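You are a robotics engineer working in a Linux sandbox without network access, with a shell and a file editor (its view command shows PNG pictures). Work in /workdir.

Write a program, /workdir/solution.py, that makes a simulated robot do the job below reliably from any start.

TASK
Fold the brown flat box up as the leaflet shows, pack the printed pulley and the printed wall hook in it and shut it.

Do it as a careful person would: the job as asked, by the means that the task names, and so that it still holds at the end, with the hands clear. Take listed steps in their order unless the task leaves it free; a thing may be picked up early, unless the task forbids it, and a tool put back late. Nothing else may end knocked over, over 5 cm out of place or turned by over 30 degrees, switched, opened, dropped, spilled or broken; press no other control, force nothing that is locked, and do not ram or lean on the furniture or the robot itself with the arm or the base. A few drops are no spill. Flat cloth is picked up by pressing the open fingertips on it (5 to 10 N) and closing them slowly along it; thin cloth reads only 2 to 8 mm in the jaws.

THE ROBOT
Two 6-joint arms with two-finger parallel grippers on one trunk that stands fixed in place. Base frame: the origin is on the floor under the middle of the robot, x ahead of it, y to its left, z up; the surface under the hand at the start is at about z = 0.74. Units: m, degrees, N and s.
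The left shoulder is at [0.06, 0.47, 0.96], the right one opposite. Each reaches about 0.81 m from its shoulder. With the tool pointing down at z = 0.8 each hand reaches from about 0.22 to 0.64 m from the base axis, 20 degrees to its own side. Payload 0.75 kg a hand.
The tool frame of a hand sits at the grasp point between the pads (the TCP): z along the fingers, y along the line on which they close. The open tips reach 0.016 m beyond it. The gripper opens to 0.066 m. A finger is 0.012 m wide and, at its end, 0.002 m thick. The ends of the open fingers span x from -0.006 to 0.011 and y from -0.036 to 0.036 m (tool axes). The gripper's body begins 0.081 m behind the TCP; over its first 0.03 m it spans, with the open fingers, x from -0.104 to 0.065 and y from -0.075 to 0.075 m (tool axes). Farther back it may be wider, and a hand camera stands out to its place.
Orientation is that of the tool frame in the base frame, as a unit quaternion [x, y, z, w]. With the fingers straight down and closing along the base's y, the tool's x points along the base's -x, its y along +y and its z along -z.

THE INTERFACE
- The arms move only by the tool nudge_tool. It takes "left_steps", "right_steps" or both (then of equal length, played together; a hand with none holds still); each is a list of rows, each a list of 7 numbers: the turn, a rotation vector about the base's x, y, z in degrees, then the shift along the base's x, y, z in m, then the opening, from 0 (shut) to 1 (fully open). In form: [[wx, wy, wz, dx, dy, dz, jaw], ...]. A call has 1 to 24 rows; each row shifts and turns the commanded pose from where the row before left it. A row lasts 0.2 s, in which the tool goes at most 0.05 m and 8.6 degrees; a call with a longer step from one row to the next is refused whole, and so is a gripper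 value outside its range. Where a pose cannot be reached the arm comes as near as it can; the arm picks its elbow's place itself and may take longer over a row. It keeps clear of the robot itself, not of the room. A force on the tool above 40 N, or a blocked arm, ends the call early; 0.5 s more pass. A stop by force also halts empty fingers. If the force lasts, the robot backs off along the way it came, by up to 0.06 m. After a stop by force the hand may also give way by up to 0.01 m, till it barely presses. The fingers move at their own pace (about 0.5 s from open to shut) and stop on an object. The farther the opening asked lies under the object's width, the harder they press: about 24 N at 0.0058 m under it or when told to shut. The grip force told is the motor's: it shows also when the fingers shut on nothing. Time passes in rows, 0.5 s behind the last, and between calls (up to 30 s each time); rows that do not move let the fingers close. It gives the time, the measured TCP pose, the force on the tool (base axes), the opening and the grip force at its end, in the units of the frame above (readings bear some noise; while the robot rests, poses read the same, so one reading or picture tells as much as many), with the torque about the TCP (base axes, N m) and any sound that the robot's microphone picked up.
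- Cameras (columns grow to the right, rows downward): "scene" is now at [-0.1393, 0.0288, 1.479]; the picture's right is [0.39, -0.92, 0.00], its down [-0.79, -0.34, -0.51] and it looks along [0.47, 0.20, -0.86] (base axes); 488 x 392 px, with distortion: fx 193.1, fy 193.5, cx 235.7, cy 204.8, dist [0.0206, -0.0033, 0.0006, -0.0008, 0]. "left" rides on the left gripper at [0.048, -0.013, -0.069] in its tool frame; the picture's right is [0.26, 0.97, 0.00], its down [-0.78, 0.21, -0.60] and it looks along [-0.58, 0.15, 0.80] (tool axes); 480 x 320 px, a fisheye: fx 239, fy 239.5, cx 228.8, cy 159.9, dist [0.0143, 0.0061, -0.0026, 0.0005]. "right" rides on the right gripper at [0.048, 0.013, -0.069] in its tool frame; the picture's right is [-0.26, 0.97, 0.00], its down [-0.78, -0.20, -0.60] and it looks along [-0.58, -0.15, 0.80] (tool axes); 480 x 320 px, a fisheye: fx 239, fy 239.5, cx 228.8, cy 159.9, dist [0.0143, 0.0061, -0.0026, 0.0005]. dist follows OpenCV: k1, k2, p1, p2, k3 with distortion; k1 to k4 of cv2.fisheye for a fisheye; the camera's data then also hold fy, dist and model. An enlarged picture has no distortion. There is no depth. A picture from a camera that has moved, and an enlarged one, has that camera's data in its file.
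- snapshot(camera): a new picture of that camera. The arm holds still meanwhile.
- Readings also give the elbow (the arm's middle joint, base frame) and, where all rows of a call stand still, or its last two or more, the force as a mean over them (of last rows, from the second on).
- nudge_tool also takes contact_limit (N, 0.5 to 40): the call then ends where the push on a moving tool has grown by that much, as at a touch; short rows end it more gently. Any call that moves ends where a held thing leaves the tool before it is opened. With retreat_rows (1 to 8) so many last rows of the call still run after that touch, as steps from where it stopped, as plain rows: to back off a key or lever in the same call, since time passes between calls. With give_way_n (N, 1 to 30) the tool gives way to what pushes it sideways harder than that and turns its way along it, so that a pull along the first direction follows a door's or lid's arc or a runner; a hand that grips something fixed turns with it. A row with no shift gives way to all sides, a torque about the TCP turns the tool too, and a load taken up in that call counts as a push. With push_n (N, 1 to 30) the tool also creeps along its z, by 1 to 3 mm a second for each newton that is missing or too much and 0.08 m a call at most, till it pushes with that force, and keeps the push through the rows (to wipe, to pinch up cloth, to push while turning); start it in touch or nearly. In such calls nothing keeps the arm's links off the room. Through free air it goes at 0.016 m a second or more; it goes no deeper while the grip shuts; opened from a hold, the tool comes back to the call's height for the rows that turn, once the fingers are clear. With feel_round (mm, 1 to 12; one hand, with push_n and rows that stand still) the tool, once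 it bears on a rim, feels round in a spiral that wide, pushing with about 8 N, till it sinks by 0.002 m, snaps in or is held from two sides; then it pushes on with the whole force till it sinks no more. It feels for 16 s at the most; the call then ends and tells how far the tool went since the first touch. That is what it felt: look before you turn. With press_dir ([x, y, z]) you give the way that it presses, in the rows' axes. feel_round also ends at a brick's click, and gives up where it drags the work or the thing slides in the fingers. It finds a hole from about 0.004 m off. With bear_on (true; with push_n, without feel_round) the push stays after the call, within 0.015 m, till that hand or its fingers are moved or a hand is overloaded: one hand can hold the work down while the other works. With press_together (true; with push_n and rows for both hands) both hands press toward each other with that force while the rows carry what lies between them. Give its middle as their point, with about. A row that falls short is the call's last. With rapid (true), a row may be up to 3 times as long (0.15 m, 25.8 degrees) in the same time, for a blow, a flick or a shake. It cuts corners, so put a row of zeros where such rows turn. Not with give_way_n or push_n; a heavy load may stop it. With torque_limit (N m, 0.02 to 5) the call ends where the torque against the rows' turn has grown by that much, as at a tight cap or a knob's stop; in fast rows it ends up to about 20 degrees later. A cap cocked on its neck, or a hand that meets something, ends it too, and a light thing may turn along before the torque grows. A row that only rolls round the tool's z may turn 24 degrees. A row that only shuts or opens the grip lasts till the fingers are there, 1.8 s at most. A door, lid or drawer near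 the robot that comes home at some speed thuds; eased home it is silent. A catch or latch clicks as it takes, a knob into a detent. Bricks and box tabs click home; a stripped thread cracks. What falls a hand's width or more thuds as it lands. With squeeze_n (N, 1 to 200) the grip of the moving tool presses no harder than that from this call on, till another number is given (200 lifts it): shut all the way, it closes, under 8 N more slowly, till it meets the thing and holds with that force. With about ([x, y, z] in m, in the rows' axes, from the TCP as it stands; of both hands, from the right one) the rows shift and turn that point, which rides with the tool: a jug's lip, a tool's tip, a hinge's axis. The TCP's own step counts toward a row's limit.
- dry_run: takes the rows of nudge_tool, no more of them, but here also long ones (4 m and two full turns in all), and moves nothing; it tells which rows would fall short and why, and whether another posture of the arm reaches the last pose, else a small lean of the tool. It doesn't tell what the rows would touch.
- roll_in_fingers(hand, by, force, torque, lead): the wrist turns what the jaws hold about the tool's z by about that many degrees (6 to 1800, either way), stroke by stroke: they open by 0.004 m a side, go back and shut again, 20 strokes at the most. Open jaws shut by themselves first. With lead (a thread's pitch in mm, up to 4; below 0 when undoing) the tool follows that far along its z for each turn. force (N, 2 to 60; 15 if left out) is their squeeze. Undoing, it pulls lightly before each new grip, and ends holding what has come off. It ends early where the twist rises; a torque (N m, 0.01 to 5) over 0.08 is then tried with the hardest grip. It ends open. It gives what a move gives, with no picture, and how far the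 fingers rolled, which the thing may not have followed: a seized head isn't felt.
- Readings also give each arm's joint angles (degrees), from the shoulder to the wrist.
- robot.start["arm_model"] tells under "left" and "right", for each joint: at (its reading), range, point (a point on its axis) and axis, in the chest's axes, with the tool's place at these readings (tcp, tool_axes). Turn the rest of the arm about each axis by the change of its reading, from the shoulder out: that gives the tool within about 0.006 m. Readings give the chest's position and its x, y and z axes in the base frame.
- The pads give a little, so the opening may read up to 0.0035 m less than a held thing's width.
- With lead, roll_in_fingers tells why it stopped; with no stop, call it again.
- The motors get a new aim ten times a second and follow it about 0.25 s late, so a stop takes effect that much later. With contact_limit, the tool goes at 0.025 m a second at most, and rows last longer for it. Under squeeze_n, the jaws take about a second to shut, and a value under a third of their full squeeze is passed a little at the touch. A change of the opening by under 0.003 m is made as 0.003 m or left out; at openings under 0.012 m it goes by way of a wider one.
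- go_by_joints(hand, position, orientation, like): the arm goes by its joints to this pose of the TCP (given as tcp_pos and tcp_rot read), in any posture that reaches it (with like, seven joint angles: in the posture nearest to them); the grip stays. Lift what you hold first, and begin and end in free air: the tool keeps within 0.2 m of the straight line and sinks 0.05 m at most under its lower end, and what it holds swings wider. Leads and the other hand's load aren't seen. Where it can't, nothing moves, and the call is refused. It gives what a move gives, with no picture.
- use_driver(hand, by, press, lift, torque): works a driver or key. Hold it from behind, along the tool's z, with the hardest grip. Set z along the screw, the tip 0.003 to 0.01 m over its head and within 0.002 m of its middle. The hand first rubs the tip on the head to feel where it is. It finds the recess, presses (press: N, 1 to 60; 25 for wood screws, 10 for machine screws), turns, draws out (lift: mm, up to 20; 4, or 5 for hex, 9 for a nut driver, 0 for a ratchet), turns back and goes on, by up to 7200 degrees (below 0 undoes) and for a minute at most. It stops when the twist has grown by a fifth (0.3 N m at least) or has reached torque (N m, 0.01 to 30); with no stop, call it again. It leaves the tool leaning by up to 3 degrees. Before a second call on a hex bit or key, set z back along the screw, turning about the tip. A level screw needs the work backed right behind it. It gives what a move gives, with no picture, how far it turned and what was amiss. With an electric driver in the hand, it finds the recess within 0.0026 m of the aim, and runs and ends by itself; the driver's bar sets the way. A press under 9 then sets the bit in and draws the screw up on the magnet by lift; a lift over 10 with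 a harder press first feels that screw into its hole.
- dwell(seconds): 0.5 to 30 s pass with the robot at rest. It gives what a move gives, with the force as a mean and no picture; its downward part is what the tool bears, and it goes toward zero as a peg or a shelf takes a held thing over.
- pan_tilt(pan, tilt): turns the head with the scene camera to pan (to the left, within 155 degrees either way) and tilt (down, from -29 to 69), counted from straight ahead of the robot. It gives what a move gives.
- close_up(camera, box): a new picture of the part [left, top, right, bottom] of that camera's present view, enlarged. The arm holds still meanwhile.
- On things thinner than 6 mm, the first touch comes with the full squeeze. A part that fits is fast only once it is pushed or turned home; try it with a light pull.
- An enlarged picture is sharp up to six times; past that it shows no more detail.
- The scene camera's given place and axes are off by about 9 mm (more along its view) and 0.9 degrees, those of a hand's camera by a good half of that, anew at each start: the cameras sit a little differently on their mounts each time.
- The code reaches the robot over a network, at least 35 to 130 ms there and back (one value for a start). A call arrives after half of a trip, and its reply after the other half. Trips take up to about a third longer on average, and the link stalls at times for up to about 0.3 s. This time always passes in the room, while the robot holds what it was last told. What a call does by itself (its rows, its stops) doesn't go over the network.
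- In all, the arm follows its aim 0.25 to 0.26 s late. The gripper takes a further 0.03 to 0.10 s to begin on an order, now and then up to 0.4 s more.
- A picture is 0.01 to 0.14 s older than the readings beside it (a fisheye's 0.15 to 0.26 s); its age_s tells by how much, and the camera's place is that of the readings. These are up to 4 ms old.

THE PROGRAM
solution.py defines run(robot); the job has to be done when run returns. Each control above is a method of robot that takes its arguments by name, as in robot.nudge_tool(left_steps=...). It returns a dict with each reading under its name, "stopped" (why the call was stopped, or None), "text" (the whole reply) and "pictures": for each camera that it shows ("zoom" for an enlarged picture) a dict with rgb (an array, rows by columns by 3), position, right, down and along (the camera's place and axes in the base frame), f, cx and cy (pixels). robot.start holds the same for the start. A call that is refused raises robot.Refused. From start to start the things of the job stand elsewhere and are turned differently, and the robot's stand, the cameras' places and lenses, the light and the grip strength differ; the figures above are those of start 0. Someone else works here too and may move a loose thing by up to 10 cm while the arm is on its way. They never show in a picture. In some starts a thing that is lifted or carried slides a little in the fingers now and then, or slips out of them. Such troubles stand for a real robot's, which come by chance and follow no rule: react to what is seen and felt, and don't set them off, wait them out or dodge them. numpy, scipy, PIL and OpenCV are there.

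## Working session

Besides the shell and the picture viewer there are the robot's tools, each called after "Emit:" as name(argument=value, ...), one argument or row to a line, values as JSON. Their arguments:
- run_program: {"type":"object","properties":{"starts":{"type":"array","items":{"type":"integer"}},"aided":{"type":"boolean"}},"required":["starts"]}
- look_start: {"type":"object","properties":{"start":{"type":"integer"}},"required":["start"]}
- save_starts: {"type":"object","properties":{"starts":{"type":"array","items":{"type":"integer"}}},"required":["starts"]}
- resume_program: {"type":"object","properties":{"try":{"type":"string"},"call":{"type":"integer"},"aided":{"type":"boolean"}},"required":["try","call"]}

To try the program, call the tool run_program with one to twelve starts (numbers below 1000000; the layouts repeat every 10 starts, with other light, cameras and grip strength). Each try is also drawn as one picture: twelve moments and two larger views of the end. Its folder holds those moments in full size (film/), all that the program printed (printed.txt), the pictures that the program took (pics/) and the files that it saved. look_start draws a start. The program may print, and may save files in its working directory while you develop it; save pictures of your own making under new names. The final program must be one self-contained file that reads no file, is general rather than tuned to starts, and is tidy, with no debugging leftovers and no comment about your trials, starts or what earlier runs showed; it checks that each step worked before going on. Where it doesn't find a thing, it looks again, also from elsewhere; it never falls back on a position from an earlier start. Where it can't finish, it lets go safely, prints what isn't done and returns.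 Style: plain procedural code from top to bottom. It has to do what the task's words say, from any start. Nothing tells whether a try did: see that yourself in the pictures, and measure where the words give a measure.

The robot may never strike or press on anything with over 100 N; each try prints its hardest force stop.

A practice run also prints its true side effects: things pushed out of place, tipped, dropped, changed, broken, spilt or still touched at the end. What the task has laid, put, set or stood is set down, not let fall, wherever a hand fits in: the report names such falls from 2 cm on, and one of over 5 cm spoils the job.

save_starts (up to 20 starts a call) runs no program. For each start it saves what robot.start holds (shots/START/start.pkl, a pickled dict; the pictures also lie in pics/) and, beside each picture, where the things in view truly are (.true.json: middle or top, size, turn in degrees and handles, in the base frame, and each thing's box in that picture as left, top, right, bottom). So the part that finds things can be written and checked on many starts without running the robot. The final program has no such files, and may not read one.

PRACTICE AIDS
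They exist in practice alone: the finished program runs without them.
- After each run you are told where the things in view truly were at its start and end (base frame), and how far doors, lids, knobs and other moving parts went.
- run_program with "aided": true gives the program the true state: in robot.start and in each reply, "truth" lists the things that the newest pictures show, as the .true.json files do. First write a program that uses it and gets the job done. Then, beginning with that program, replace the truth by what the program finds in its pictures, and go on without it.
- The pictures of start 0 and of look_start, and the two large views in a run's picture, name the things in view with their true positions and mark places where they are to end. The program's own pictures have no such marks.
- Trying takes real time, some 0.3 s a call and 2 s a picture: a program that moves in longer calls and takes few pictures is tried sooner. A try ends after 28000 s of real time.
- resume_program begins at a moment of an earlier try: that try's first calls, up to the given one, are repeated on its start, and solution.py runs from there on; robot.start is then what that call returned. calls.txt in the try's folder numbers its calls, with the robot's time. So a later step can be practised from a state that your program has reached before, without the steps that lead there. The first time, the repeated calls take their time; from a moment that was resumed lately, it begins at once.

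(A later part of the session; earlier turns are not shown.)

```bash
cd /workdir && wc -l src/*.py && cat src/a_kin.py src/b_move.py
```

```text
   99 src/a_kin.py
  162 src/b_move.py
   84 src/c_model.py
  302 src/d_see.py
  187 src/d_see2.py
  339 src/e_fold.py
  180 src/f_lid.py
  148 src/g_pack.py
   67 src/h_run.py
 1568 total
import contextlib
import itertools
import re

import cv2
import numpy as np
from scipy.optimize import least_squares
from scipy.spatial.transform import Rotation

HANDS = ('left', 'right')
TABLE = 0.74
UP = np.array([0.0, 0.0, 1.0])

# What the program knows at the moment: readings, commands, calibration, the box's pose and folds.
S = {}


class Failed(Exception):
    """A step that could not be done."""


# ---------------------------------------------------------------- geometry and arm kinematics

SHOULDER = {'left': np.array([0.06, 0.47, 0.96]), 'right': np.array([0.06, -0.47, 0.96])}
TOOL_LENGTH = 0.1997
TOOL_IN_WRIST = np.array([[0.0, 0, 1], [0, 1, 0], [-1, 0, 0]])
JOINT_LOW = np.array([-170, -100, 17, -170, 8, -171])
JOINT_HIGH = np.array([170, 68.5, 170, 170, 122, 171])


def unit(v):
    v = np.asarray(v, float)
    return v / np.linalg.norm(v)


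def turn(degrees):
    return Rotation.from_rotvec(np.asarray(degrees, float), degrees=True).as_matrix()


def turn_of(R):
    return Rotation.from_matrix(R).as_rotvec(degrees=True)


def rx(a):
    c, s = np.cos(np.radians(a)), np.sin(np.radians(a))
    return np.array([[1, 0, 0], [0, c, -s], [0, s, c]])


def ry(a):
    c, s = np.cos(np.radians(a)), np.sin(np.radians(a))
    return np.array([[c, 0, s], [0, 1, 0], [-s, 0, c]])


def rz(a):
    c, s = np.cos(np.radians(a)), np.sin(np.radians(a))
    return np.array([[c, -s, 0], [s, c, 0], [0, 0, 1]])


def heading(v):
    return np.degrees(np.arctan2(v[1], v[0]))


def tool(azimuth, tilt, roll=0.0):
    """Tool axes: fingers tilted from straight down toward the azimuth, rolled about themselves."""
    return rz(azimuth) @ ry(-tilt) @ np.diag([-1.0, 1, -1]) @ rz(roll)


def forward(hand, q):
    base = rz(q[0])
    forearm = base @ ry(q[1] + q[2] - 90)
    wrist = SHOULDER[hand] + base @ ry(q[1]) @ [0.06, 0, 0.3] + 0.3 * forearm[:, 0]
    R = forearm @ rx(q[3]) @ ry(q[4]) @ rx(q[5]) @ TOOL_IN_WRIST
    return wrist + TOOL_LENGTH * R[:, 2], R


def inverse(hand, p, R):
    w = p - TOOL_LENGTH * R[:, 2] - SHOULDER[hand]
    upper, offset = np.hypot(0.3, 0.06), np.degrees(np.arctan2(0.06, 0.3))
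    bend = np.arccos(np.clip((w @ w - upper ** 2 - 0.09) / (0.6 * upper), -1, 1))
    lean = np.arctan2(np.hypot(w[0], w[1]), w[2]) - np.arctan2(0.3 * np.sin(bend), upper + 0.3 * np.cos(bend))
    q = [heading(w), np.degrees(lean) - offset, np.degrees(bend) + offset]
    M = (rz(q[0]) @ ry(q[1] + q[2] - 90)).T @ R @ TOOL_IN_WRIST.T
    wrist = [np.arctan2(M[1, 0], -M[2, 0]), np.arccos(np.clip(M[0, 0], -1, 1)), np.arctan2(M[0, 1], M[0, 2])]
    return np.array([*q, *np.degrees(wrist)])


def leverage(hand, q, point=np.zeros(3)):
    """How a point of the tool moves with each joint (m per radian), one row for each joint."""
    def place(q):
        p, R = forward(hand, q)
        return p + R @ point

    return np.array([place(q + step) - place(q) for step in 0.001 * np.eye(6)]) / np.radians(0.001)


def joint_margin(q):
    return min((q - JOINT_LOW).min(), (JOINT_HIGH - q).min())


# ---------------------------------------------------------------- moving the arms

# Each joint sticks within a band around its command (degrees), sags under the arm's weight and yields to
# a load (degrees per N m). The commands lead by that much.
BAND = np.array([0.13, 1.08, 0.39, 0.14, 0.18, 0.16])
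SAG = np.array([0, 2.2, 1.2, 2.0, 0.4, 0])
YIELD = np.array([0.35, 0.41, 0.23, 1.4, 0.6, 1.4])
OPENING = 0.066
TIP = np.array([0.0025, 0.0, 0.015])
TIP_CORNER = np.array([0.0085, 0.033, 0.015])


def note(reply):
    if 'clock' in reply:
        S['reading'] = reply
    S['clicks'] += sum(heard.count('click') for heard in re.findall('heard: .*', reply['text']))
    return reply


def read_pose(hand):
    r = S['reading']
    return np.array(r[hand + '_tcp_pos']), Rotation.from_quat(r[hand + '_tcp_rot']).as_matrix()


def read_joints(hand):
    return inverse(hand, *read_pose(hand))


def true_pose(hand):
    return forward(hand, read_joints(hand) + S['zero'][hand])


def gap(hand):
    return S['reading'][hand + '_finger_gap']


def command_for(hand, q, way):
    return forward(hand, q + SAG * leverage(hand, q)[:, 2] + [0, -0.24, 0, 0, 0, 0] + BAND * way)


def hold_joints(hand, q):
    """Make these joint angles the place from which the next move is reckoned."""
    S['aim'][hand], S['goal'][hand] = q, (*forward(hand, q + S['zero'][hand]), np.zeros(3))


def learn_command(hand, gain):
    """After a move through free air, the readings tell where the command really stands."""
    p, R = S['command'][hand]
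    p1, R1 = command_for(hand, read_joints(hand), S['way'][hand])
    S['command'][hand] = (p + gain * (p1 - p), turn(gain * turn_of(R1 @ R.T)) @ R)


def joints_for(hand, p, R, point=np.zeros(3)):
    return inverse(hand, p - R @ point, R) - S['zero'][hand]


def joints_near(hand, p, R, point):
    """Joints that take a point of the tool to a place; where a joint is at its limit, the tool leans a little."""
    def errors(q):
        p1, R1 = forward(hand, q + S['zero'][hand])
        return np.r_[5000 * (p1 + R1 @ point - p), turn_of(R1 @ R.T)]

    q = joints_for(hand, p, R, point)
    if joint_margin(q) < 0:
        q = least_squares(errors, np.clip(q, JOINT_LOW + 0.1, JOINT_HIGH - 0.1), bounds=(JOINT_LOW, JOINT_HIGH)).x
        if np.linalg.norm(errors(q)) > 10:
            raise Failed('a place is out of the %s arm\'s reach' % hand)
    return q


def rows_to(targets):
    """The rows that take each hand's command to {hand: (joints, opening)}."""
    steps = {}
    for hand, (q, opening) in targets.items():
        S['way'][hand] = np.clip(S['way'][hand] + (q - S['aim'][hand]) / 0.1, -1, 1)
        p, R = command_for(hand, q, S['way'][hand])
        p0, R0 = S['command'][hand]
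        steps[hand] = np.r_[turn_of(R @ R0.T), p - p0]
        S['aim'][hand], S['command'][hand], S['opening'][hand] = q, (p, R), opening
    n = 1 + int(max(max(np.linalg.norm(s[:3]) / 8.55, np.linalg.norm(s[3:]) / 0.0499) for s in steps.values()))
    return [{hand: [float(v) for v in (*(step / n), np.clip(S['opening'][hand] / OPENING, 0, 1))] for hand, step in steps.items()}] * n


def play(tracks, rest=0, **options):
    """Run {hand: [(joints, opening), ...]}. A stop by force, or a place that an arm cannot get to, raises Failed."""
    length = max(len(track) for track in tracks.values()) + rest
    i, rows, before, breaks = 0, [], {}, 0
    while i < length or rows:
        while i < length and len(rows) < 24:
            before[i] = dict(S['aim']), dict(S['way'])
            rows += [(i, row) for row in rows_to({hand: track[min(i, len(track) - 1)] for hand, track in tracks.items()})]
            i += 1
        reply = note(S['robot'].nudge_tool(**{hand + '_steps': [row[hand] for _, row in rows[:24]] for hand in tracks}, **options))
        trouble = reply['stopped'] or ''.join(re.findall(r'\w+ hand out of reach.*', reply['text']))
        if not trouble:
            rows = rows[24:]
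            continue
        # A stop sets the commands to where the hands stand, less most of their sag.
        for hand in HANDS if reply['stopped'] else tracks:
            S['command'][hand], S['way'][hand], S['doubt'][hand] = read_pose(hand), np.zeros(6), 0.6
            learn_command(hand, 0.75)
        harmless, breaks = re.search(r'row (\d+).*(left the tool|from this posture)', trouble), breaks + 1
        if not harmless or breaks > 6:
            for hand in HANDS if reply['stopped'] else tracks:
                hold_joints(hand, read_joints(hand))
            raise Failed('a move ended early: ' + trouble)
        i, rows = rows[min(int(harmless.group(1)), len(rows)) - 1][0], []
        S['aim'], S['way'] = before[i]
        if reply['stopped']:
            tracks = {hand: tracks.get(hand, [(S['aim'][hand], S['opening'][hand])]) for hand in HANDS}


def swing(targets, opening=None, rest=2):
    """Move through free air by the joints: {hand: joints}."""
    tracks = {}
    for hand, q in targets.items():
        q0 = S['aim'][hand]
        (p0, R0), (p1, R1) = forward(hand, q0), forward(hand, q)
        n = 1 + int(max(np.linalg.norm(p1 - p0) / 0.035, np.linalg.norm(turn_of(R1 @ R0.T)) / 7.5, np.abs(q - q0).max() / 9))
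        tracks[hand] = [(q0 + (q - q0) * (i + 1) / n, S['opening'][hand] if opening is None else opening) for i in range(n)]
    play(tracks, rest=rest)
    for hand, q in targets.items():
        learn_command(hand, S['doubt'].pop(hand, 0.2))
        hold_joints(hand, q)


def way(p=None, R=None, opening=None, push=(0, 0, 0), speed=0.01):
    """A waypoint: the place of a point of the tool, the tool's axes, the opening and the force to push with."""
    return dict(p=p, R=R, opening=opening, push=np.asarray(push, float), speed=speed)


def line_track(hand, ways, point=TIP):
    """Straight lines of a point of the tool through the waypoints; what they leave out stays as it was."""
    p0, R0, push0 = S['goal'][hand]
    p0, opening0, track = p0 + R0 @ point, S['opening'][hand], []
    for w in ways:
        p, R, opening = (old if w[key] is None else w[key] for key, old in (('p', p0), ('R', R0), ('opening', opening0)))
        spun = turn_of(R @ R0.T)
        travel = np.linalg.norm(p - p0) + 0.002 * np.linalg.norm(w['push'] - push0)
        n = 1 + int(max(travel, 0.0015 * np.linalg.norm(spun), 0.5 * abs(opening - opening0)) / w['speed'])
        for t in np.arange(1, n + 1) / n:
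            q = joints_near(hand, p0 + t * (p - p0), turn(t * spun) @ R0, point)
            track.append((q + YIELD * (leverage(hand, q, point) @ (push0 + t * (w['push'] - push0))), opening0 + t * (opening - opening0)))
        p0, R0, opening0, push0 = p, R, opening, w['push']
    S['goal'][hand] = (p0 - R0 @ point, R0, push0)
    return track


def line(hand, ways, point=TIP, rest=0, **options):
    play({hand: line_track(hand, ways, point)}, rest, **options)


def tip_at(hand, point=TIP):
    p, R = true_pose(hand)
    return p + R @ point


def park_joints(hand):
    side = 1 if hand == 'left' else -1
    return inverse(hand, np.array([0.40, 0.40 * side, 1.02]), tool(0, 10))
```

```bash
cd /workdir && cat src/e_fold.py
```

```text
# ---------------------------------------------------------------- holding, shifting and folding

SIDE = {'left': 1, 'right': -1}
OTHER = {'left': 'right', 'right': 'left'}
END = np.array([0.0025, 0.0, 0.016])
HEEL = np.array([0.0085, 0.0, 0.016])
FLANK = np.array([0.0185, 0.0, -0.012])


def wait(seconds):
    note(S['robot'].dwell(seconds=seconds))


def box_vector(v):
    return rz(S['box'][2]) @ np.asarray(v, float)


def leaned(R, outward, degrees):
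    """The tool leant so that its body hangs out along a direction of the box."""
    return turn(degrees * np.cross(UP, box_vector(outward))) @ R


def pad(R, outward, opening, point=END):
    """The tip of the finger that stands farther out along a direction of the box."""
    return point + [0, np.sign(R[:, 1] @ box_vector(outward)) * opening / 2, 0]


def aimed_at(hand):
    return S['goal'][hand][0] + S['goal'][hand][1] @ END


def safe_height():
    return TABLE + (0.21 if S['folds'].get('back') else 0.11)


def rise(hand):
    if aimed_at(hand)[2] < safe_height() - 0.001:
        line(hand, [way(np.r_[aimed_at(hand)[:2], safe_height()], speed=0.025)], END)


def fly(hand, p, R, point=END, opening=None, watch=False):
    """Rise, cross over at a safe height and come down to a place; a box that nothing holds is watched on the way."""
    rise(hand)
    swing({hand: joints_near(hand, np.r_[p[:2], max(p[2], safe_height())], R, point)}, opening, rest=0)
    if watch:
        watch_box()
    line(hand, [way(p, speed=0.025)], point)
    if watch:
        watch_box()


def stand_back(*hands):
    for hand in hands:
        try:
            rise(hand)
        except Failed:
            swing({hand: S['aim'][hand] - [0, 15, 0, 0, 0, 0]})
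    swing({hand: inverse(hand, np.array([0.38, 0.27 * SIDE[hand] - 0.07, 0.98]), tool(-60 * SIDE[hand], 10)) for hand in hands}, OPENING)


def pinching(hand):
    return 0.0008 < gap(hand) < 0.013 and S['reading'][hand + '_grasp_force'] > 3


def check_pinch(hand, name):
    if not pinching(hand):
        raise Failed('the %s is not between the fingers' % name)


def pinch(hand, name):
    """Shut the fingers on a panel; if it stood askew and they stopped early, shut them once more."""
    line(hand, [way(opening=0)], END, rest=2)
    if S['reading'][hand + '_grasp_force'] < 11:
        line(hand, [way(opening=gap(hand) + 0.005)], END, rest=1)
        line(hand, [way(opening=0)], END, rest=2)
    check_pinch(hand, name)


def heel(R):
    """The middle between the fingertips' lowest corners."""
    return np.array([0.0085 if R[2, 0] < 0 else -0.003, 0.0, 0.016])


def hold(hand, place, azimuth, tilt, roll=0, opening=OPENING, force=6):
    """Hold the card down with the fingertips."""
    point = heel(box_tool(azimuth, tilt, roll))
    fly(hand, from_box([*place, 0.02]), box_tool(azimuth, tilt, roll), point, opening, watch=True)
    line(hand, [way(from_box([*place, THICK])), way(push=-force * UP)], point, rest=1)


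def let_go(hand):
    point = heel(S['goal'][hand][1])
    p = tip_at(hand, point)
    line(hand, [way(p, speed=0.008), way(p + 0.02 * UP)], point)


def together(ways, point):
    """Both hands go through their waypoints in step."""
    tracks = {hand: line_track(hand, ways[hand], point) for hand in ways}
    n = max(len(track) for track in tracks.values())
    for hand, track in tracks.items():
        table = np.array([[*S['aim'][hand], S['opening'][hand]]] + [[*q, opening] for q, opening in track])
        steps = np.column_stack([np.interp(np.linspace(0, 1, n + 1)[1:], np.linspace(0, 1, len(table)), column) for column in table.T])
        tracks[hand] = [(step[:6], step[6]) for step in steps]
    play(tracks, rest=1)


def shift_box(pose):
    """Slide the box to a pose, with a hand on each end of it."""
    places = {'left': (0, 0.04 if S['folds'].get('front') else 0.15), 'right': (0, -0.25)}
    tools = {}
    for hand, place in places.items():
        ends = [(from_box([*place, 0], at) - SHOULDER[hand])[:2] for at in (S['box'], pose)]
        tools[hand] = tool(heading(sum(ends)), np.clip(300 * (max(map(np.linalg.norm, ends)) - 0.55), 10, 38))
        fly(hand, from_box([*place, 0.02]), tools[hand], HEEL, 0.008, watch=True)
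    together({hand: [way(from_box([*place, THICK])), way(push=-5 * UP)] for hand, place in places.items()}, HEEL)
    ways = {}
    for hand, place in places.items():
        start, goal = from_box([*place, THICK]), from_box([*place, THICK], pose)
        drag = (goal - start) / max(np.linalg.norm(goal - start), 0.008)
        ways[hand] = [way(goal + 0.003 * drag, push=3 * drag - 5 * UP)]
    together(ways, HEEL)
    S['box'] = np.array(pose, float)
    together({hand: [way(tip_at(hand, HEEL)), way(tip_at(hand, HEEL) + 0.02 * UP)] for hand in HANDS}, HEEL)
    stand_back(*HANDS)


def pry(hand, edge, outward, azimuth):
    """Raise a flat panel's cut edge: nip it against a fingertip that stands on the card, and roll over that tip."""
    edge, outward = np.array([*edge, 0.0]), np.array([*outward, 0.0])

    def nip(inward, height, roll, opening, force):
        R = leaned(box_tool(azimuth, 0), -outward, roll)
        inner = from_box(edge - inward * outward + height * UP)
        return way(inner + R @ (END - pad(R, -outward, opening)), R, opening, -force * UP, 0.008)

    for roll in (-1.3, -2.8, 0.2, -2):
        first = nip(0.060, 0.02, roll, OPENING, 0)
        fly(hand, first['p'], first['R'], END, OPENING, watch=True)
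        line(hand, [nip(0.060, 0.004, roll, OPENING, 0), nip(0.060, 0.004, roll, OPENING, 11.5)], END, rest=1)
        line(hand, [nip(0.059, 0.004, roll, 0.053, 11.5)] * 3 + [nip(0.059, 0.004, 28, 0.05, 11.5)], END)
        nipped = S['reading'][hand + '_grasp_force'] > 1.5
        wait(4 if nipped else 0.5)
        line(hand, [nip(0.058, 0.004, 28, 0.05, 0), nip(0.058, 0.008, 28, 0.06, 0), nip(0.058, 0.04, 28, 0.06, 0)], END)
        stand_back(hand)
        locate()
        if nipped:
            return


def fold_side(s):
    """With the left hand on the bottom, the right one pushes a side over and holds it there while the crease sets."""
    def arc(angle, force):
        along, normal = (np.cos(np.radians(a)) * outward + np.sin(np.radians(a)) * UP for a in (angle, angle + 90))
        return way(from_box([s * 0.0815, -0.045, THICK / 2] + 0.0385 * along - 0.0015 * normal), push=force * box_vector(normal))

    name, outward = ('far' if s > 0 else 'near') + ' side', np.array([s, 0.0, 0])
    if S['folds'].get(name, 0) < 15:
        pry('right', (s * 0.129, -0.055), (s, 0), 90)
    hold('left', (-0.015, 0.05) if s > 0 else (0.005, 0.055), -90, 30)
    R = leaned(box_tool(90, 22 if s < 0 else 28), outward, 18 if s < 0 else 12)
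    tip = pad(R, outward, OPENING, HEEL)
    fly('right', from_box([s * 0.137, -0.045, 0.016]), R, tip, OPENING)
    line('right', [way(from_box([s * 0.137, -0.045, 0.0015]), speed=0.006), arc(4, 0)], tip)
    line('right', [arc(a, min(a / 25, 3)) for a in np.linspace(15, 135, 9)], tip, rest=1)
    wait(8)
    line('right', [arc(a, 0) for a in (120, 100, 80, 61)], tip)
    S['folds'][name] = 81
    let_go('left')
    stand_back(*HANDS)
    check_fold(name, 62, *HANDS)


def fold_ear(hand, s):
    """Take an ear by its faces, turn it round its crease and hold it there while the crease sets."""
    e = SIDE[hand]
    name = ('far ' if s > 0 else 'near ') + ('front ear' if e > 0 else 'back ear')
    if name in S['folds']:
        return

    def at(angle, height=0.031, opening=None):
        p = from_box([s * 0.085, e * 0.0735, height] + rz(s * e * angle) @ [0, e * 0.034, 0])
        return way(p, box_tool(e * (s * min(angle, wrist_stop) - 90), 0), opening, speed=0.012)

    # The back wall jams on ears that stick out, so the back ears are bent farther.
    most, wrist_stop = 128 if e > 0 else 147, 100
    while wrist_stop < most and joint_margin(joints_for(hand, at(wrist_stop)['p'], at(wrist_stop)['R'], END)) > 4:
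        wrist_stop += 1
    first = at(0)
    fly(hand, first['p'], first['R'], END, 0.03)
    pinch(hand, name)
    line(hand, [at(a) for a in np.linspace(12, most, 12)], END)
    wait(9)
    check_pinch(hand, name)
    rest = 0.6 * most
    line(hand, [at(a) for a in np.linspace(most - 12, rest, 4)] + [at(rest, opening=0.025), at(rest, 0.065)], END)
    S['folds'][name] = rest


def fold_ears(hand):
    e = SIDE[hand]
    hold(OTHER[hand], (0, -e * 0.042), 90 * e, 32, 180, 0.012)
    for s in (-1, 1):
        fold_ear(hand, s)
    let_go(OTHER[hand])
    stand_back(*HANDS)


def on_panel(name, point, folds):
    """Where a point of the flat blank gets to with these folds."""
    A, a = panel_frames(folds)[name]
    return from_box(A @ np.asarray(point, float) + a)


def on_inner_wall(along, wall, over):
    """A point of the inner wall's outer face and the way into the card there (box frame), for these two bends."""
    inner = max(min(over / 2, 10), over - 90)
    A, a = panel_frames({'front': wall, 'top': over - inner, 'inner': inner})['inner']
    return A @ [0.0, 0.1316 + along, 0] + a, A[:, 2]


def curl_front():
    """Raise the front wall by the inner wall's end, and bend the two creases at its top in."""
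    def at(along, wall, over, force=0.0):
        p, normal = on_inner_wall(along, wall, over)
        return way(from_box(p), push=force * box_vector(normal), speed=0.006)

    pry('left', (0, 0.178), (0, 1), 0)
    hold('right', (0, -0.034), 90, 32, 180, 0.012, force=8)
    R = leaned(box_tool(0, 0), (0, 1, 0), 35)
    tip = pad(R, (0, 1, 0), OPENING)
    fly('left', from_box([0, 0.187, 0.015]), R, tip, OPENING)
    line('left', [way(from_box([0, 0.187, 0.0015]), speed=0.006), at(0.037, 1, 4)], tip)
    line('left', [at(0.036, *w) for w in ((10, 15, 0.3), (24, 22, 0.8), (38, 25, 1.3), (52, 25, 1.7), (66, 25, 2), (80, 25, 2),
                                          (92, 30, 3), (93, 45, 3.5), (93, 60, 3), (93, 70, 2))], tip)
    wait(6)
    line('left', [at(0.036, 80, 55), at(0.036, 65, 48), at(0.036, 50, 40), at(0.04, 35, 35)], tip)
    S['folds'].update(front=54, top=20, inner=18)
    let_go('right')
    stand_back(*HANDS)
    check_fold('front', 35, *HANDS)


def bear_on_back_ears(height, opening, force):
    """Pressing on the back ears draws both sides upright."""
    line('right', [way(from_box([0, -0.075, height]), opening=opening, push=-force * UP, speed=0.004)], FLANK, rest=1)


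def roll_inner_wall():
    """The right hand draws the sides upright; with one finger outside the front wall, the left one rolls the inner wall in."""
    def span(wall, over, outside, height, inward, down, along=0.035):
        front, back = on_inner_wall(along, wall, over)[0], np.array([0, 0.0767 + outside, height])
        lean = np.degrees(np.arctan2(front[2] - back[2], back[1] - front[1]))
        return way(from_box((front + back) / 2), leaned(box_tool(0, 0), (0, 1, 0), lean), np.linalg.norm(front - back),
                   box_vector([0, -inward, -down]), 0.005)

    if S['folds']['top'] < 40:
        up = ((42, 34, 0.092, 0.050, 0, 0), (56, 40, 0.068, 0.054, 0.3, 0), (70, 45, 0.044, 0.055, 0.8, 0))
        over = ((88, 52, 0.018, 0.048, 1.2, 1), (90, 70, 0.010, 0.037, 1, 2, 0.034), (90, 92, 0.008, 0.031, 0.5, 3, 0.034))
        outside = 0.007
    else:
        up = ((40, 70, 0.06, 0.032, 0, 0), (54, 70, 0.032, 0.03, 0, 0), (70, 70, 0.016, 0.03, 0.8, 0, 0.03))
        over = ((90, 70, 0.002, 0.031, 2, 0, 0.027), (90, 100, 0.002, 0.031, 2, 1, 0.028))
        outside = 0.002
    fly('right', from_box([0, -0.077, 0.07]), box_tool(90, 60), FLANK, OPENING, watch=True)
    line('right', [way(from_box([0, -0.077, 0.049])), way(push=-5 * UP)], FLANK, rest=1)
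    bear_on_back_ears(0.043, 0.055, 8)
    first = span(*up[0])
    fly('left', first['p'], first['R'], END, first['opening'])
    line('left', [span(*w) for w in up[1:]], END)
    bear_on_back_ears(0.04, 0.047, 7)
    S['folds'].update(top=55, inner=40)
    line('left', [span(*w) for w in over], END)
    # The inner wall only just fits between the sides, so they are left free to give way.
    bear_on_back_ears(0.044, 0.05, 0)
    # Dragging the box along keeps the front wall upright till the inner wall hooks behind the ears.
    for over in (108, 118, 128):
        S['box'] = S['box'] + [*box_vector([0, -0.003, 0])[:2], 0]
        line('left', [span(90, over, 0.005, 0.026, 0.5, 3)], END)
    line('left', [span(90, 140, 0.005, 0.022, 0, 2.5, 0.037)], END)


def astride_front(width, height, down, opening=None):
    """The left hand's fingers upright, one on each side of the front wall and the inner wall."""
    return way(from_box([0, 0.0785 - width / 2, height]), box_tool(0, 0), width if opening is None else opening, -down * UP, 0.004)


def close_inner_wall():
    """Squeeze the inner wall flat by its very end, then ease the grip and stroke it down so that its tabs find their slots."""
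    line('left', [astride_front(0.036, 0.012, 1.5), astride_front(0.032, 0.008, 1)], END, rest=1)
    if tip_at('left', END)[2] > TABLE + 0.009:
        line('left', [astride_front(0.032, 0.007, 3.5)], END, rest=1)
    if S['reading']['left_grasp_force'] < 12:
        line('left', [astride_front(0.022, 0.007, 1), astride_front(0.014, 0.007, 1, 0.01), astride_front(0.01, 0.007, 1, 0)], END, rest=2)
        for lift in (0, 0, 2, 4):
            if 0.0095 < gap('left') < 0.026:
                line('left', [astride_front(0.01, 0.007, -lift, gap('left') + 0.003)], END, rest=8)
                line('left', [astride_front(0.01, 0.007, -lift, 0)], END, rest=2)
    closed = 0.007 < gap('left') < 0.011
    for _ in range(3):
        if closed and not S['clicks']:
            line('left', [astride_front(0.01, 0.007, 1, 0.013)], END, rest=2, squeeze_n=6)
            line('left', [astride_front(0.01, 0.007, 1, 0)], END, rest=4)
            line('left', [astride_front(0.01, 0.003, 10, 0)], END, rest=3)
    line('left', [astride_front(0.01, 0.006, 2, 0.016), astride_front(0, 0.008, 0, OPENING)], END)
    line('left', [dict(astride_front(0, 0.08, 0, OPENING), speed=0.01)], END, squeeze_n=200)
    if not closed:
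        raise Failed('the inner wall jammed')


def press_ridge():
    """Press the front wall's top down with both fingertips till the tabs click."""
    locate()
    for y in (0.0705, 0.0675, 0.0735):
        fly('left', from_box([0, y, 0.07]), box_tool(-90, 0), END, 0.05, watch=True)
        line('left', [way(from_box([0, y, 0.052]), speed=0.005), way(push=-18 * UP, speed=0.005)], END, rest=10)
        line('left', [way(from_box([0, y, 0.07]))], END)
        if S['clicks']:
            break
    stand_back('left')


def lock_front():
    if S['folds']['front'] < 75:
        roll_inner_wall()
    else:
        above = astride_front(0.036, 0.07, 0)
        fly('left', above['p'], above['R'], END, above['opening'], watch=True)
    close_inner_wall()
    stand_back(*HANDS)
    S['folds'].update(front=90)
    check_fold('front', 75, *HANDS)
    press_ridge()
    check_fold('front', 75, *HANDS)
    if not S['clicks']:
        raise Failed('the tabs did not click')
    S['folds'].update(dict.fromkeys([name for name in PANELS if 'side' in name or 'ear' in name.split()] + ['top', 'inner'], 90))
```

```bash
cd /workdir && cat src/f_lid.py src/g_pack.py src/h_run.py
```

```text
# ---------------------------------------------------------------- the back wall, the wings and the flap

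# Tool axes in the flat blank: fingers along the lid toward the bottom, one on each face of the card.
ALONG_LID = np.array([[-1.0, 0, 0], [0, 0, 1], [0, 1, 0]])


def at_panel(name, folds, point, R, opening=None, tipped=0.0, **options):
    """A waypoint that rides with a panel; the box may be tipped over its front edge."""
    A, a = panel_frames(folds)[name]
    T, edge = rx(-tipped), np.array([0, 0.078, 0])
    return way(from_box(T @ (A @ point + a - edge) + edge), rz(S['box'][2]) @ T @ A @ R, opening, **options)


def on_front_wall(tipped=0.0, height=0.02, **options):
    return at_panel('bottom', {}, [0, 0.0735, height], tool(0, 0), tipped=tipped, **options)


def take_front_wall():
    if not pinching('left'):
        above = on_front_wall(height=0.065)
        fly('left', above['p'], above['R'], END, 0.04, watch=True)
        line('left', [on_front_wall()], END)
        pinch('left', 'front wall')
        line('left', [way(push=-5 * UP)], END)


def leave_front_wall():
    if pinching('left'):
        line('left', [way(opening=0.04), way(aimed_at('left') + 0.05 * UP)], END)
        stand_back('left')


def carry_box(pose):
    """Slide the box by its front wall."""
    take_front_wall()
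    start, ways = S['box'], []
    for t in np.linspace(0.25, 1, 4):
        S['box'] = start + t * (np.array(pose) - start)
        ways.append(on_front_wall(speed=0.01))
    line('left', ways + [way(push=-5 * UP)], END, rest=2)


def raise_back():
    """Tip the box so that a finger gets under the lid, and swing the back wall up by it."""
    def under(back, tipped=0.0, depth=0.07, clear=0.0, **options):
        R = rx(0.28 * back) @ ALONG_LID
        tip = np.array([0, depth - 0.308, -clear])
        return at_panel('lid', {'back': back}, tip + R[:, 1] * OPENING / 2, R, OPENING, tipped, **options)

    take_front_wall()
    fly('right', from_box([-0.014, -0.105, 0.028]), box_tool(90, 45), END, OPENING)
    line('right', [way(from_box([x, y, 0.028])) for x in (-0.014, 0.014) for y in (-0.105, -0.058, -0.105)], END)
    stand_back('right')
    line('left', [on_front_wall(t, speed=0.005) for t in (5, 10, 15)], END)
    first = under(0, 15, -0.02, 0.025)
    fly('right', first['p'], first['R'], END, OPENING)
    line('right', [under(0, 15, clear=0.025), under(0, 15)], END)
    together({'left': [on_front_wall(t, speed=0.003) for t in (10, 5, 0)] + [way(push=-6 * UP)],
              'right': [under(b, t, speed=0.004) for b, t in ((12, 10), (24, 5), (36, 0))]}, END)
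    line('right', [under(b, speed=0.006) for b in range(44, 101, 8)], END)
    wait(6)
    line('right', [under(b) for b in range(92, 51, -8)] + [under(48, clear=0.01), under(48, 0, -0.02, 0.01)], END)
    S['folds'].update(back=42)
    stand_back('right')
    check_fold('back', 30, 'right')


def fold_wing(s):
    """Turn a wing in by its faces, then squeeze it against the lid so far that it springs back to a right angle."""
    name = ('far' if s > 0 else 'near') + ' wing'

    def grip(angle, radius=0.02, opening=None, slant=19 + 6 * s, out=0.0, **options):
        R = rz(s * slant) @ ALONG_LID
        point = [s * (0.077 + radius), -0.222, THICK / 2] - out * R[:, 2]
        return at_panel(name, {**S['folds'], name: angle}, point, R, opening, **options)

    def astride(angle):
        half = np.radians(90 - angle / 2)
        return grip(angle / 2 - 90, 0.006 - 0.039 * np.cos(half), 0.078 * np.sin(half) + THICK / np.cos(half), 25, speed=0.005)

    take_front_wall()
    start, beside = S['folds'].get(name, 0), grip(0, 0.06, OPENING)
    if start < 75:
        first = grip(start, out=0.05)
        fly('right', first['p'], first['R'], END, 0.036)
        line('right', [grip(start)], END)
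        pinch('right', name)
        line('right', [grip(a) for a in np.linspace(start, 70, 7)] + [grip(70, opening=0.016), grip(70, slant=60)], END)
        pinch('right', name)
        line('right', [grip(a, slant=60) for a in (80, 90, 100, 110, 120, 128, 134, 139)], END, rest=1)
        wait(10)
        line('right', [grip(a, slant=60) for a in (125, 110, 95)] + [grip(80, 0.02, 0.03, 60), grip(80, 0.06), grip(40, 0.07), beside], END)
        S['folds'][name] = 78
    else:
        fly('right', beside['p'], beside['R'], END, OPENING)
    line('right', [grip(-50, 0, OPENING, 25)] + [astride(a) for a in (80, 95, 110, 125, 140, 152, 163)], END)
    wait(11)
    line('right', [astride(a) for a in (140, 110, 90)] + [beside], END)
    S['folds'][name] = 92
    stand_back('right')
    check_fold(name, 84, 'right')


def fold_flap():
    R = rz(-10) @ ALONG_LID

    def grip(angle, out=0.0, opening=None):
        return at_panel('flap', {**S['folds'], 'flap': angle}, [0, -0.288, THICK / 2] - out * R[:, 2], R, opening)

    start = S['folds'].get('flap', 0)
    first = grip(start, 0.04)
    take_front_wall()
    fly('right', first['p'], first['R'], END, OPENING)
    line('right', [grip(start)], END)
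    pinch('right', 'flap')
    line('right', [grip(a) for a in np.linspace(start + 10, 98, 9)], END)
    wait(8)
    line('right', [grip(a) for a in (85, 72, 60)] + [grip(56, opening=0.04), grip(56, 0.04)], END)
    S['folds'].update(flap=56)
    stand_back('right')
    check_fold('flap', 38, 'right')


def lower_lid():
    """With the left hand on the front wall, the right one pushes the lid over near its hinge till the wings are inside."""
    def behind(back, lid, along, tilt, force=0.0, clear=0.0):
        R = leaned(box_tool(0, 0), (0, -1, 0), tilt)
        A, a = panel_frames({'back': back, 'lid': lid})['lid']
        tip = from_box(A @ [0, -0.1247 - along, -clear] + a)
        return way(tip - 0.032 * R[:, 1], R, 0.06, force * box_vector(A[:, 2]), 0.008)

    R = box_tool(-90, 55, 180)
    fly('left', from_box([0, 0.075, 0.07]), R, heel(R), OPENING, watch=True)
    line('left', [way(from_box([0, 0.075, 0.051])), way(push=-7 * UP)], heel(R), rest=1)
    back = min(S['folds']['back'], 42)
    first = behind(back, min(S['folds']['lid'], 0), 0.125, 60, clear=0.012)
    fly('right', first['p'] + box_vector([0, -0.045, 0]), first['R'], END, first['opening'])
    line('right', [first] + [behind(*w) for w in ((back + 3, 0, 0.125, 60), (55, 0, 0.11, 58, 0.3), (68, 0, 0.09, 55, 0.6), (80, 0, 0.07, 52, 1),
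                                        (90, 0, 0.052, 50, 1.3), (90, 15, 0.05, 48, 2.5), (90, 30, 0.05, 46, 2.5))], END)
    line('right', [behind(90, 42, 0.05, 44, 2.5), behind(90, 52, 0.05, 42, 3), behind(90, 62, 0.05, 40, 3)], END, rest=1)
    line('left', [way(from_box([0, 0.075, 0.053])), way(from_box([0, 0.13, 0.06]))], heel(R))


def tuck_flap():
    """One finger of the left hand bears the lid down while the other bends the flap in behind the front wall."""
    def straddle(lid, flap, force=0.0, above=0.0, down=1.0):
        frames = panel_frames({'back': 89, 'lid': lid, 'flap': flap})
        top, front = (frames[name][0] @ [0, y, 0] + frames[name][1] for name, y in (('lid', -0.2376), ('flap', -0.2946)))
        lean = np.degrees(np.arctan2(top[2] - front[2], front[1] - top[1]))
        return way(from_box((top + front) / 2 + above * UP), leaned(box_tool(0, 0), (0, 1, 0), lean), np.linalg.norm(top - front),
                   box_vector([0, -force, -down]), 0.005)

    def on_top(lid, lean, down):
        R = leaned(box_tool(0, 0), (0, 1, 0), lean)
        top = on_panel('lid', [0, -0.2376, 0], {'back': 90, 'lid': lid})
        return way(top + 0.03 * R[:, 1], R, 0.06, -down * UP, 0.005)

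    first = straddle(62, 54, 0, 0.03, 0)
    fly('left', first['p'], first['R'], END, first['opening'])
    line('left', [straddle(62, 54, 0, 0, 0), straddle(66, 58, 0.3)], END, rest=1)
    line('left', [straddle(66, 70, 1.5), straddle(67, 85, 3), straddle(69, 103, 4.5)], END, rest=1)
    line('left', [straddle(74, 103, 4), straddle(78, 100, 3.5)], END, rest=1)
    line('left', [on_top(80, 20, 1.5), on_top(90, 0, 3)], END, rest=1)
    line('left', [on_top(90, 0, 5)], END, rest=1)
    stand_back('right')
    wait(10)
    line('left', [on_top(90, 0, 0), on_top(80, 0, 0)], END)
    stand_back('left')


def shut_lid():
    leave_front_wall()
    lower_lid()
    tuck_flap()
    S['folds'].update(back=90, lid=90, flap=90)
    wait(5)
    check_fold('lid', 84, *HANDS)
    check_fold('flap', 70, *HANDS)


# ---------------------------------------------------------------- packing

def block(xs, ys, zs):
    return [(x, y, z) for x in np.linspace(*xs, 5) for y in np.linspace(*ys, 5) for z in zs]


# Points of the gripper's rail, bracket and camera, from between the fingertips.
HULL = np.array(block((-0.02, 0.032), (-0.075, 0.075), (-0.075, -0.105)) + block((-0.105, -0.03), (-0.022, 0.022), (-0.083, -0.14))
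                + block((0.035, 0.065), (-0.028, 0.028), (-0.062, -0.095))) - END
FINGERS = np.array(block((-0.005, 0.005), (-0.035, 0.035), (0,)) + block((-0.025, 0.025), (-0.055, 0.055), (-0.05,)))


def clearance(p, R):
    """How far a gripper beside the open box keeps from the table, the tray and the lid."""
    x, y, z = to_box(p + np.vstack([FINGERS, HULL]) @ R.T).T
    tray = np.max([np.abs(x) - 0.085, np.abs(y) - 0.08, z - 0.052], axis=0)
    lid = np.max([np.abs(x) - 0.085, np.abs(y + 0.155) - 0.08, z - 0.17], axis=0)
    if np.abs(to_box(p)[:2]).max() < 0.08:
        tray, lid = tray[len(FINGERS):], lid[len(FINGERS):]
    return min(z[len(FINGERS):].min(), tray.min(), lid.min())


def comfort(hand, p, R):
    """How many degrees the arm's joints keep from their limits and from the stretched arm."""
    q = joints_for(hand, p, R, END)
    return min(joint_margin(q), q[2] - 24)


def part_grip(name, part, hand, tilt, roll):
    """The tool's axes, and the fingertips' place for an opening, that grip a part with the fingers tilted outward."""
    _, (u, v), width = PARTS[name]
    middle = part['place'] + rz(part['yaw']) @ [u, part['mirror'] * v, PART_HEIGHT / 2]
    R = tool(heading(middle - SHOULDER[hand]), tilt)
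    if name == 'wall hook':
        across = unit(np.cross(R[:, 2], rz(part['yaw'])[:, 0]))
        R = np.column_stack([np.cross(across, R[:, 2]), across, R[:, 2]])
    R = R @ rz(roll)

    def place(opening):
        height = TABLE + 0.003 + abs(R[2, 1]) * opening / 2 + 0.006 * abs(R[2, 0])
        return middle + R[:, 2] * (height - middle[2]) / R[2, 2]

    return R, place


def place_in_box(name, part, hand, R, p):
    """The best of the ways to set a part that is held like this down in its half of the bottom: comfort, place, axes."""
    options = []
    for side in (1, -1):
        if name == 'pulley':
            spin, spot = S['box'][2] + 90 * side - heading(R[:, 1]), (-0.03, -0.003)
        else:
            spin, spot = S['box'][2] + 90 * side - part['yaw'], (0.025 if side * part['mirror'] < 0 else 0.037, -0.004 - 0.014 * side)
        grip = part['place'] + rz(part['yaw']) @ [PARTS[name][1][0], part['mirror'] * PARTS[name][1][1], 0]
        p1, R1 = from_box([*spot, THICK]) + rz(spin) @ (p - grip), rz(spin) @ R
        wrist = abs(joints_for(hand, p1, R1, END)[5] - joints_for(hand, p, R, END)[5])
        options.append((min(comfort(hand, p1 + z * UP, R1) for z in (0, 0.07)) - wrist / 100, p1, R1))
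    return max(options, key=lambda option: option[0])


def plan_grip(name, part):
    """The hand, tilt and roll that reach a part best, and the slide that brings it nearer if it is too far off to be lifted."""
    options = []
    for hand, tilt, roll, most in itertools.product(HANDS, range(0, 51, 5), (0, 180, 90, 270), (0, 0.04, 0.08, 0.2)):
        if roll % 180 and (name != 'pulley' or tilt > 5):
            continue
        R, place = part_grip(name, part, hand, tilt, roll)
        p, slide = place(PARTS[name][2]), [0.55, 0.2 * SIDE[hand], TABLE] - part['place']
        slide *= min(most / max(np.linalg.norm(slide), 0.001), 1)
        if not most and (tilt > 10 or place_in_box(name, part, hand, R, p)[0] < 8):
            continue
        path = [p + t * slide - back * R[:, 2] for t in (0, 0.5, 1) for back in (0, 0.08)]
        ease, room = min(comfort(hand, point, R) for point in path), min(clearance(point, R) for point in path)
        if ease > 0 and room > 0.003:
            merit = 40 * (not most) + 60 * np.linalg.norm(slide) + min(ease, 12) + 1000 * min(room, 0.015) - 0.4 * tilt
            options.append((merit - abs(joints_for(hand, p, R, END)[5]) / 100 - roll % 180 / 30, hand, tilt, roll, slide))
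    if not options:
        raise Failed('the %s lies where no hand gets at it' % name)
    return max(options, key=lambda option: option[0])[1:]


def holding(hand, name):
    width = PARTS[name][2]
    return S['reading'][hand + '_grasp_force'] > 3 and 0.4 * width < gap(hand) < width + 0.015


def grip_part(name, part, hand, tilt, roll):
    """Look again from close by, then close the fingers on the part. Tells how it was gripped, or None."""
    width = PARTS[name][2]
    opening = min(width + 0.026, OPENING)
    R, place = part_grip(name, part, hand, tilt, roll)
    above = place(opening) - 0.06 * R[:, 2]
    rise(hand)
    swing({hand: joints_for(hand, above - 0.08 * R[:, 2], R, END)}, OPENING, rest=0)
    line(hand, [way(above, speed=0.02)], END, rest=3)
    again = fit_part(name, take(hand), part['place'], 0.03)
    if again['fit'] < 0.45 or np.linalg.norm(again['place'] - part['place']) > 0.015:
        return None
    if again['fit'] > 0.65:
        if np.cos(np.radians(again['yaw'] - part['yaw'])) < 0.95:
            return None
        part = again
    R, place = part_grip(name, part, hand, tilt, roll)
    line(hand, [way(place(opening) - 0.04 * R[:, 2], R, opening), way(place(opening), speed=0.006)], END, rest=1)
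    line(hand, [way(place(width + 0.008), opening=width + 0.008, speed=0.005), way(opening=0)], END, rest=2)
    return (part, R, place(width + 0.008)) if holding(hand, name) else None


def release(hand, name):
    line(hand, [way(opening=min(max(gap(hand), PARTS[name][2]) + 0.013, OPENING), speed=0.004)], END, rest=1)
    line(hand, [way(aimed_at(hand) - 0.08 * S['goal'][hand][1][:, 2])], END)


def in_box(name, part):
    """Whether the part lies on the bottom, clear of where the wings and the flap come down."""
    outline = np.column_stack([PARTS[name][0] * [1, part['mirror']], 0 * PARTS[name][0][:, 0]])
    x, y, _ = to_box(part['place'] + outline @ rz(part['yaw']).T).T
    return np.abs(x).max() < 0.074 and -0.076 < y.min() and y.max() < 0.06


def pack(name):
    leave_front_wall()
    set_down = False
    for _ in range(8):
        part = find_part(name)
        locate()
        if set_down and in_box(name, part):
            return
        set_down = False
        hand, tilt, roll, slide = plan_grip(name, part)
        gripped = grip_part(name, part, hand, tilt, roll)
        if gripped:
            part, R, p = gripped
            if slide.any():
                line(hand, [way(p + slide)], END, rest=1)
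            else:
                _, p1, R1 = place_in_box(name, part, hand, R, p)
                line(hand, [way(p + 0.075 * UP)], END)
                if holding(hand, name):
                    swing({hand: joints_for(hand, p1 + 0.072 * UP, R1, END)})
                if holding(hand, name):
                    line(hand, [way(p1 + 0.02 * UP), way(p1, push=-1.5 * UP, speed=0.005)], END, rest=2)
                    set_down = holding(hand, name)
        release(hand, name)
        stand_back(hand)
    raise Failed('the %s could not be put in the box' % name)


# ---------------------------------------------------------------- the job

# What to do, and the box's pose (x, y, turn) at which both arms reach well for it.
STEPS = (('fold the near side up', (0.447, -0.042, -13), fold_side, -1),
         ('fold the far side up', (0.413, -0.055, -12), fold_side, 1),
         ('fold the back ears in', (0.413, -0.055, -12), fold_ears, 'right'),
         ('fold the front ears in', (0.42, 0.085, 0), fold_ears, 'left'),
         ('fold the front wall up', (0.42, 0.085, 0), curl_front),
         ('lock the front wall', (0.42, 0.085, 0), lock_front),
         ('fold the back wall up', (0.40, 0.02, 5), raise_back),
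         ('fold the far wing in', (0.39, 0.04, -20), fold_wing, 1),
         ('fold the near wing in', (0.40, -0.025, 13), fold_wing, -1),
         ('fold the flap in', (0.40, -0.025, 13), fold_flap),
         ('pack the pulley', (0.38, 0.0, -20), pack, 'pulley'),
         ('pack the wall hook', (0.38, 0.0, -20), pack, 'wall hook'),
         ('shut the lid', (0.42, 0.03, 5), shut_lid))


def place_box(pose):
    for _ in range(4):
        locate()
        if not away(pose, 0.01, 4):
            return
        if S['folds'].get('inner', 0) < 90:
            shift_box(pose)
        else:
            carry_box(pose)
    raise Failed('the box could not be moved into reach')


def back_off():
    """Open the fingers a little, draw them out along themselves and stand back."""
    for hand in HANDS[::-1]:
        p, R = true_pose(hand)
        if p[2] < TABLE + 0.2:
            with contextlib.suppress(Failed):
                line(hand, [way(opening=min(gap(hand) + 0.02, OPENING))], rest=2)
                line(hand, [way(p - 0.04 * R[:, 2])], END)
        with contextlib.suppress(Failed):
            stand_back(hand)


def perform(what, pose, action, *arguments):
    for _ in range(4):
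        try:
            place_box(pose)
            action(*arguments)
            return True
        except Failed as trouble:
            print('Trying to %s: %s.' % (what, trouble))
            back_off()
    return False


def run(robot):
    left = list(STEPS)
    try:
        begin(robot)
        calibrate()
        while left and perform(*left[0]):
            left.pop(0)
    except (Failed, robot.Refused) as trouble:
        print('Stopping: %s.' % trouble)
        back_off()
    print('Not done: %s.' % ', '.join(step[0] for step in left) if left else 'The box is folded, packed and shut.')
```

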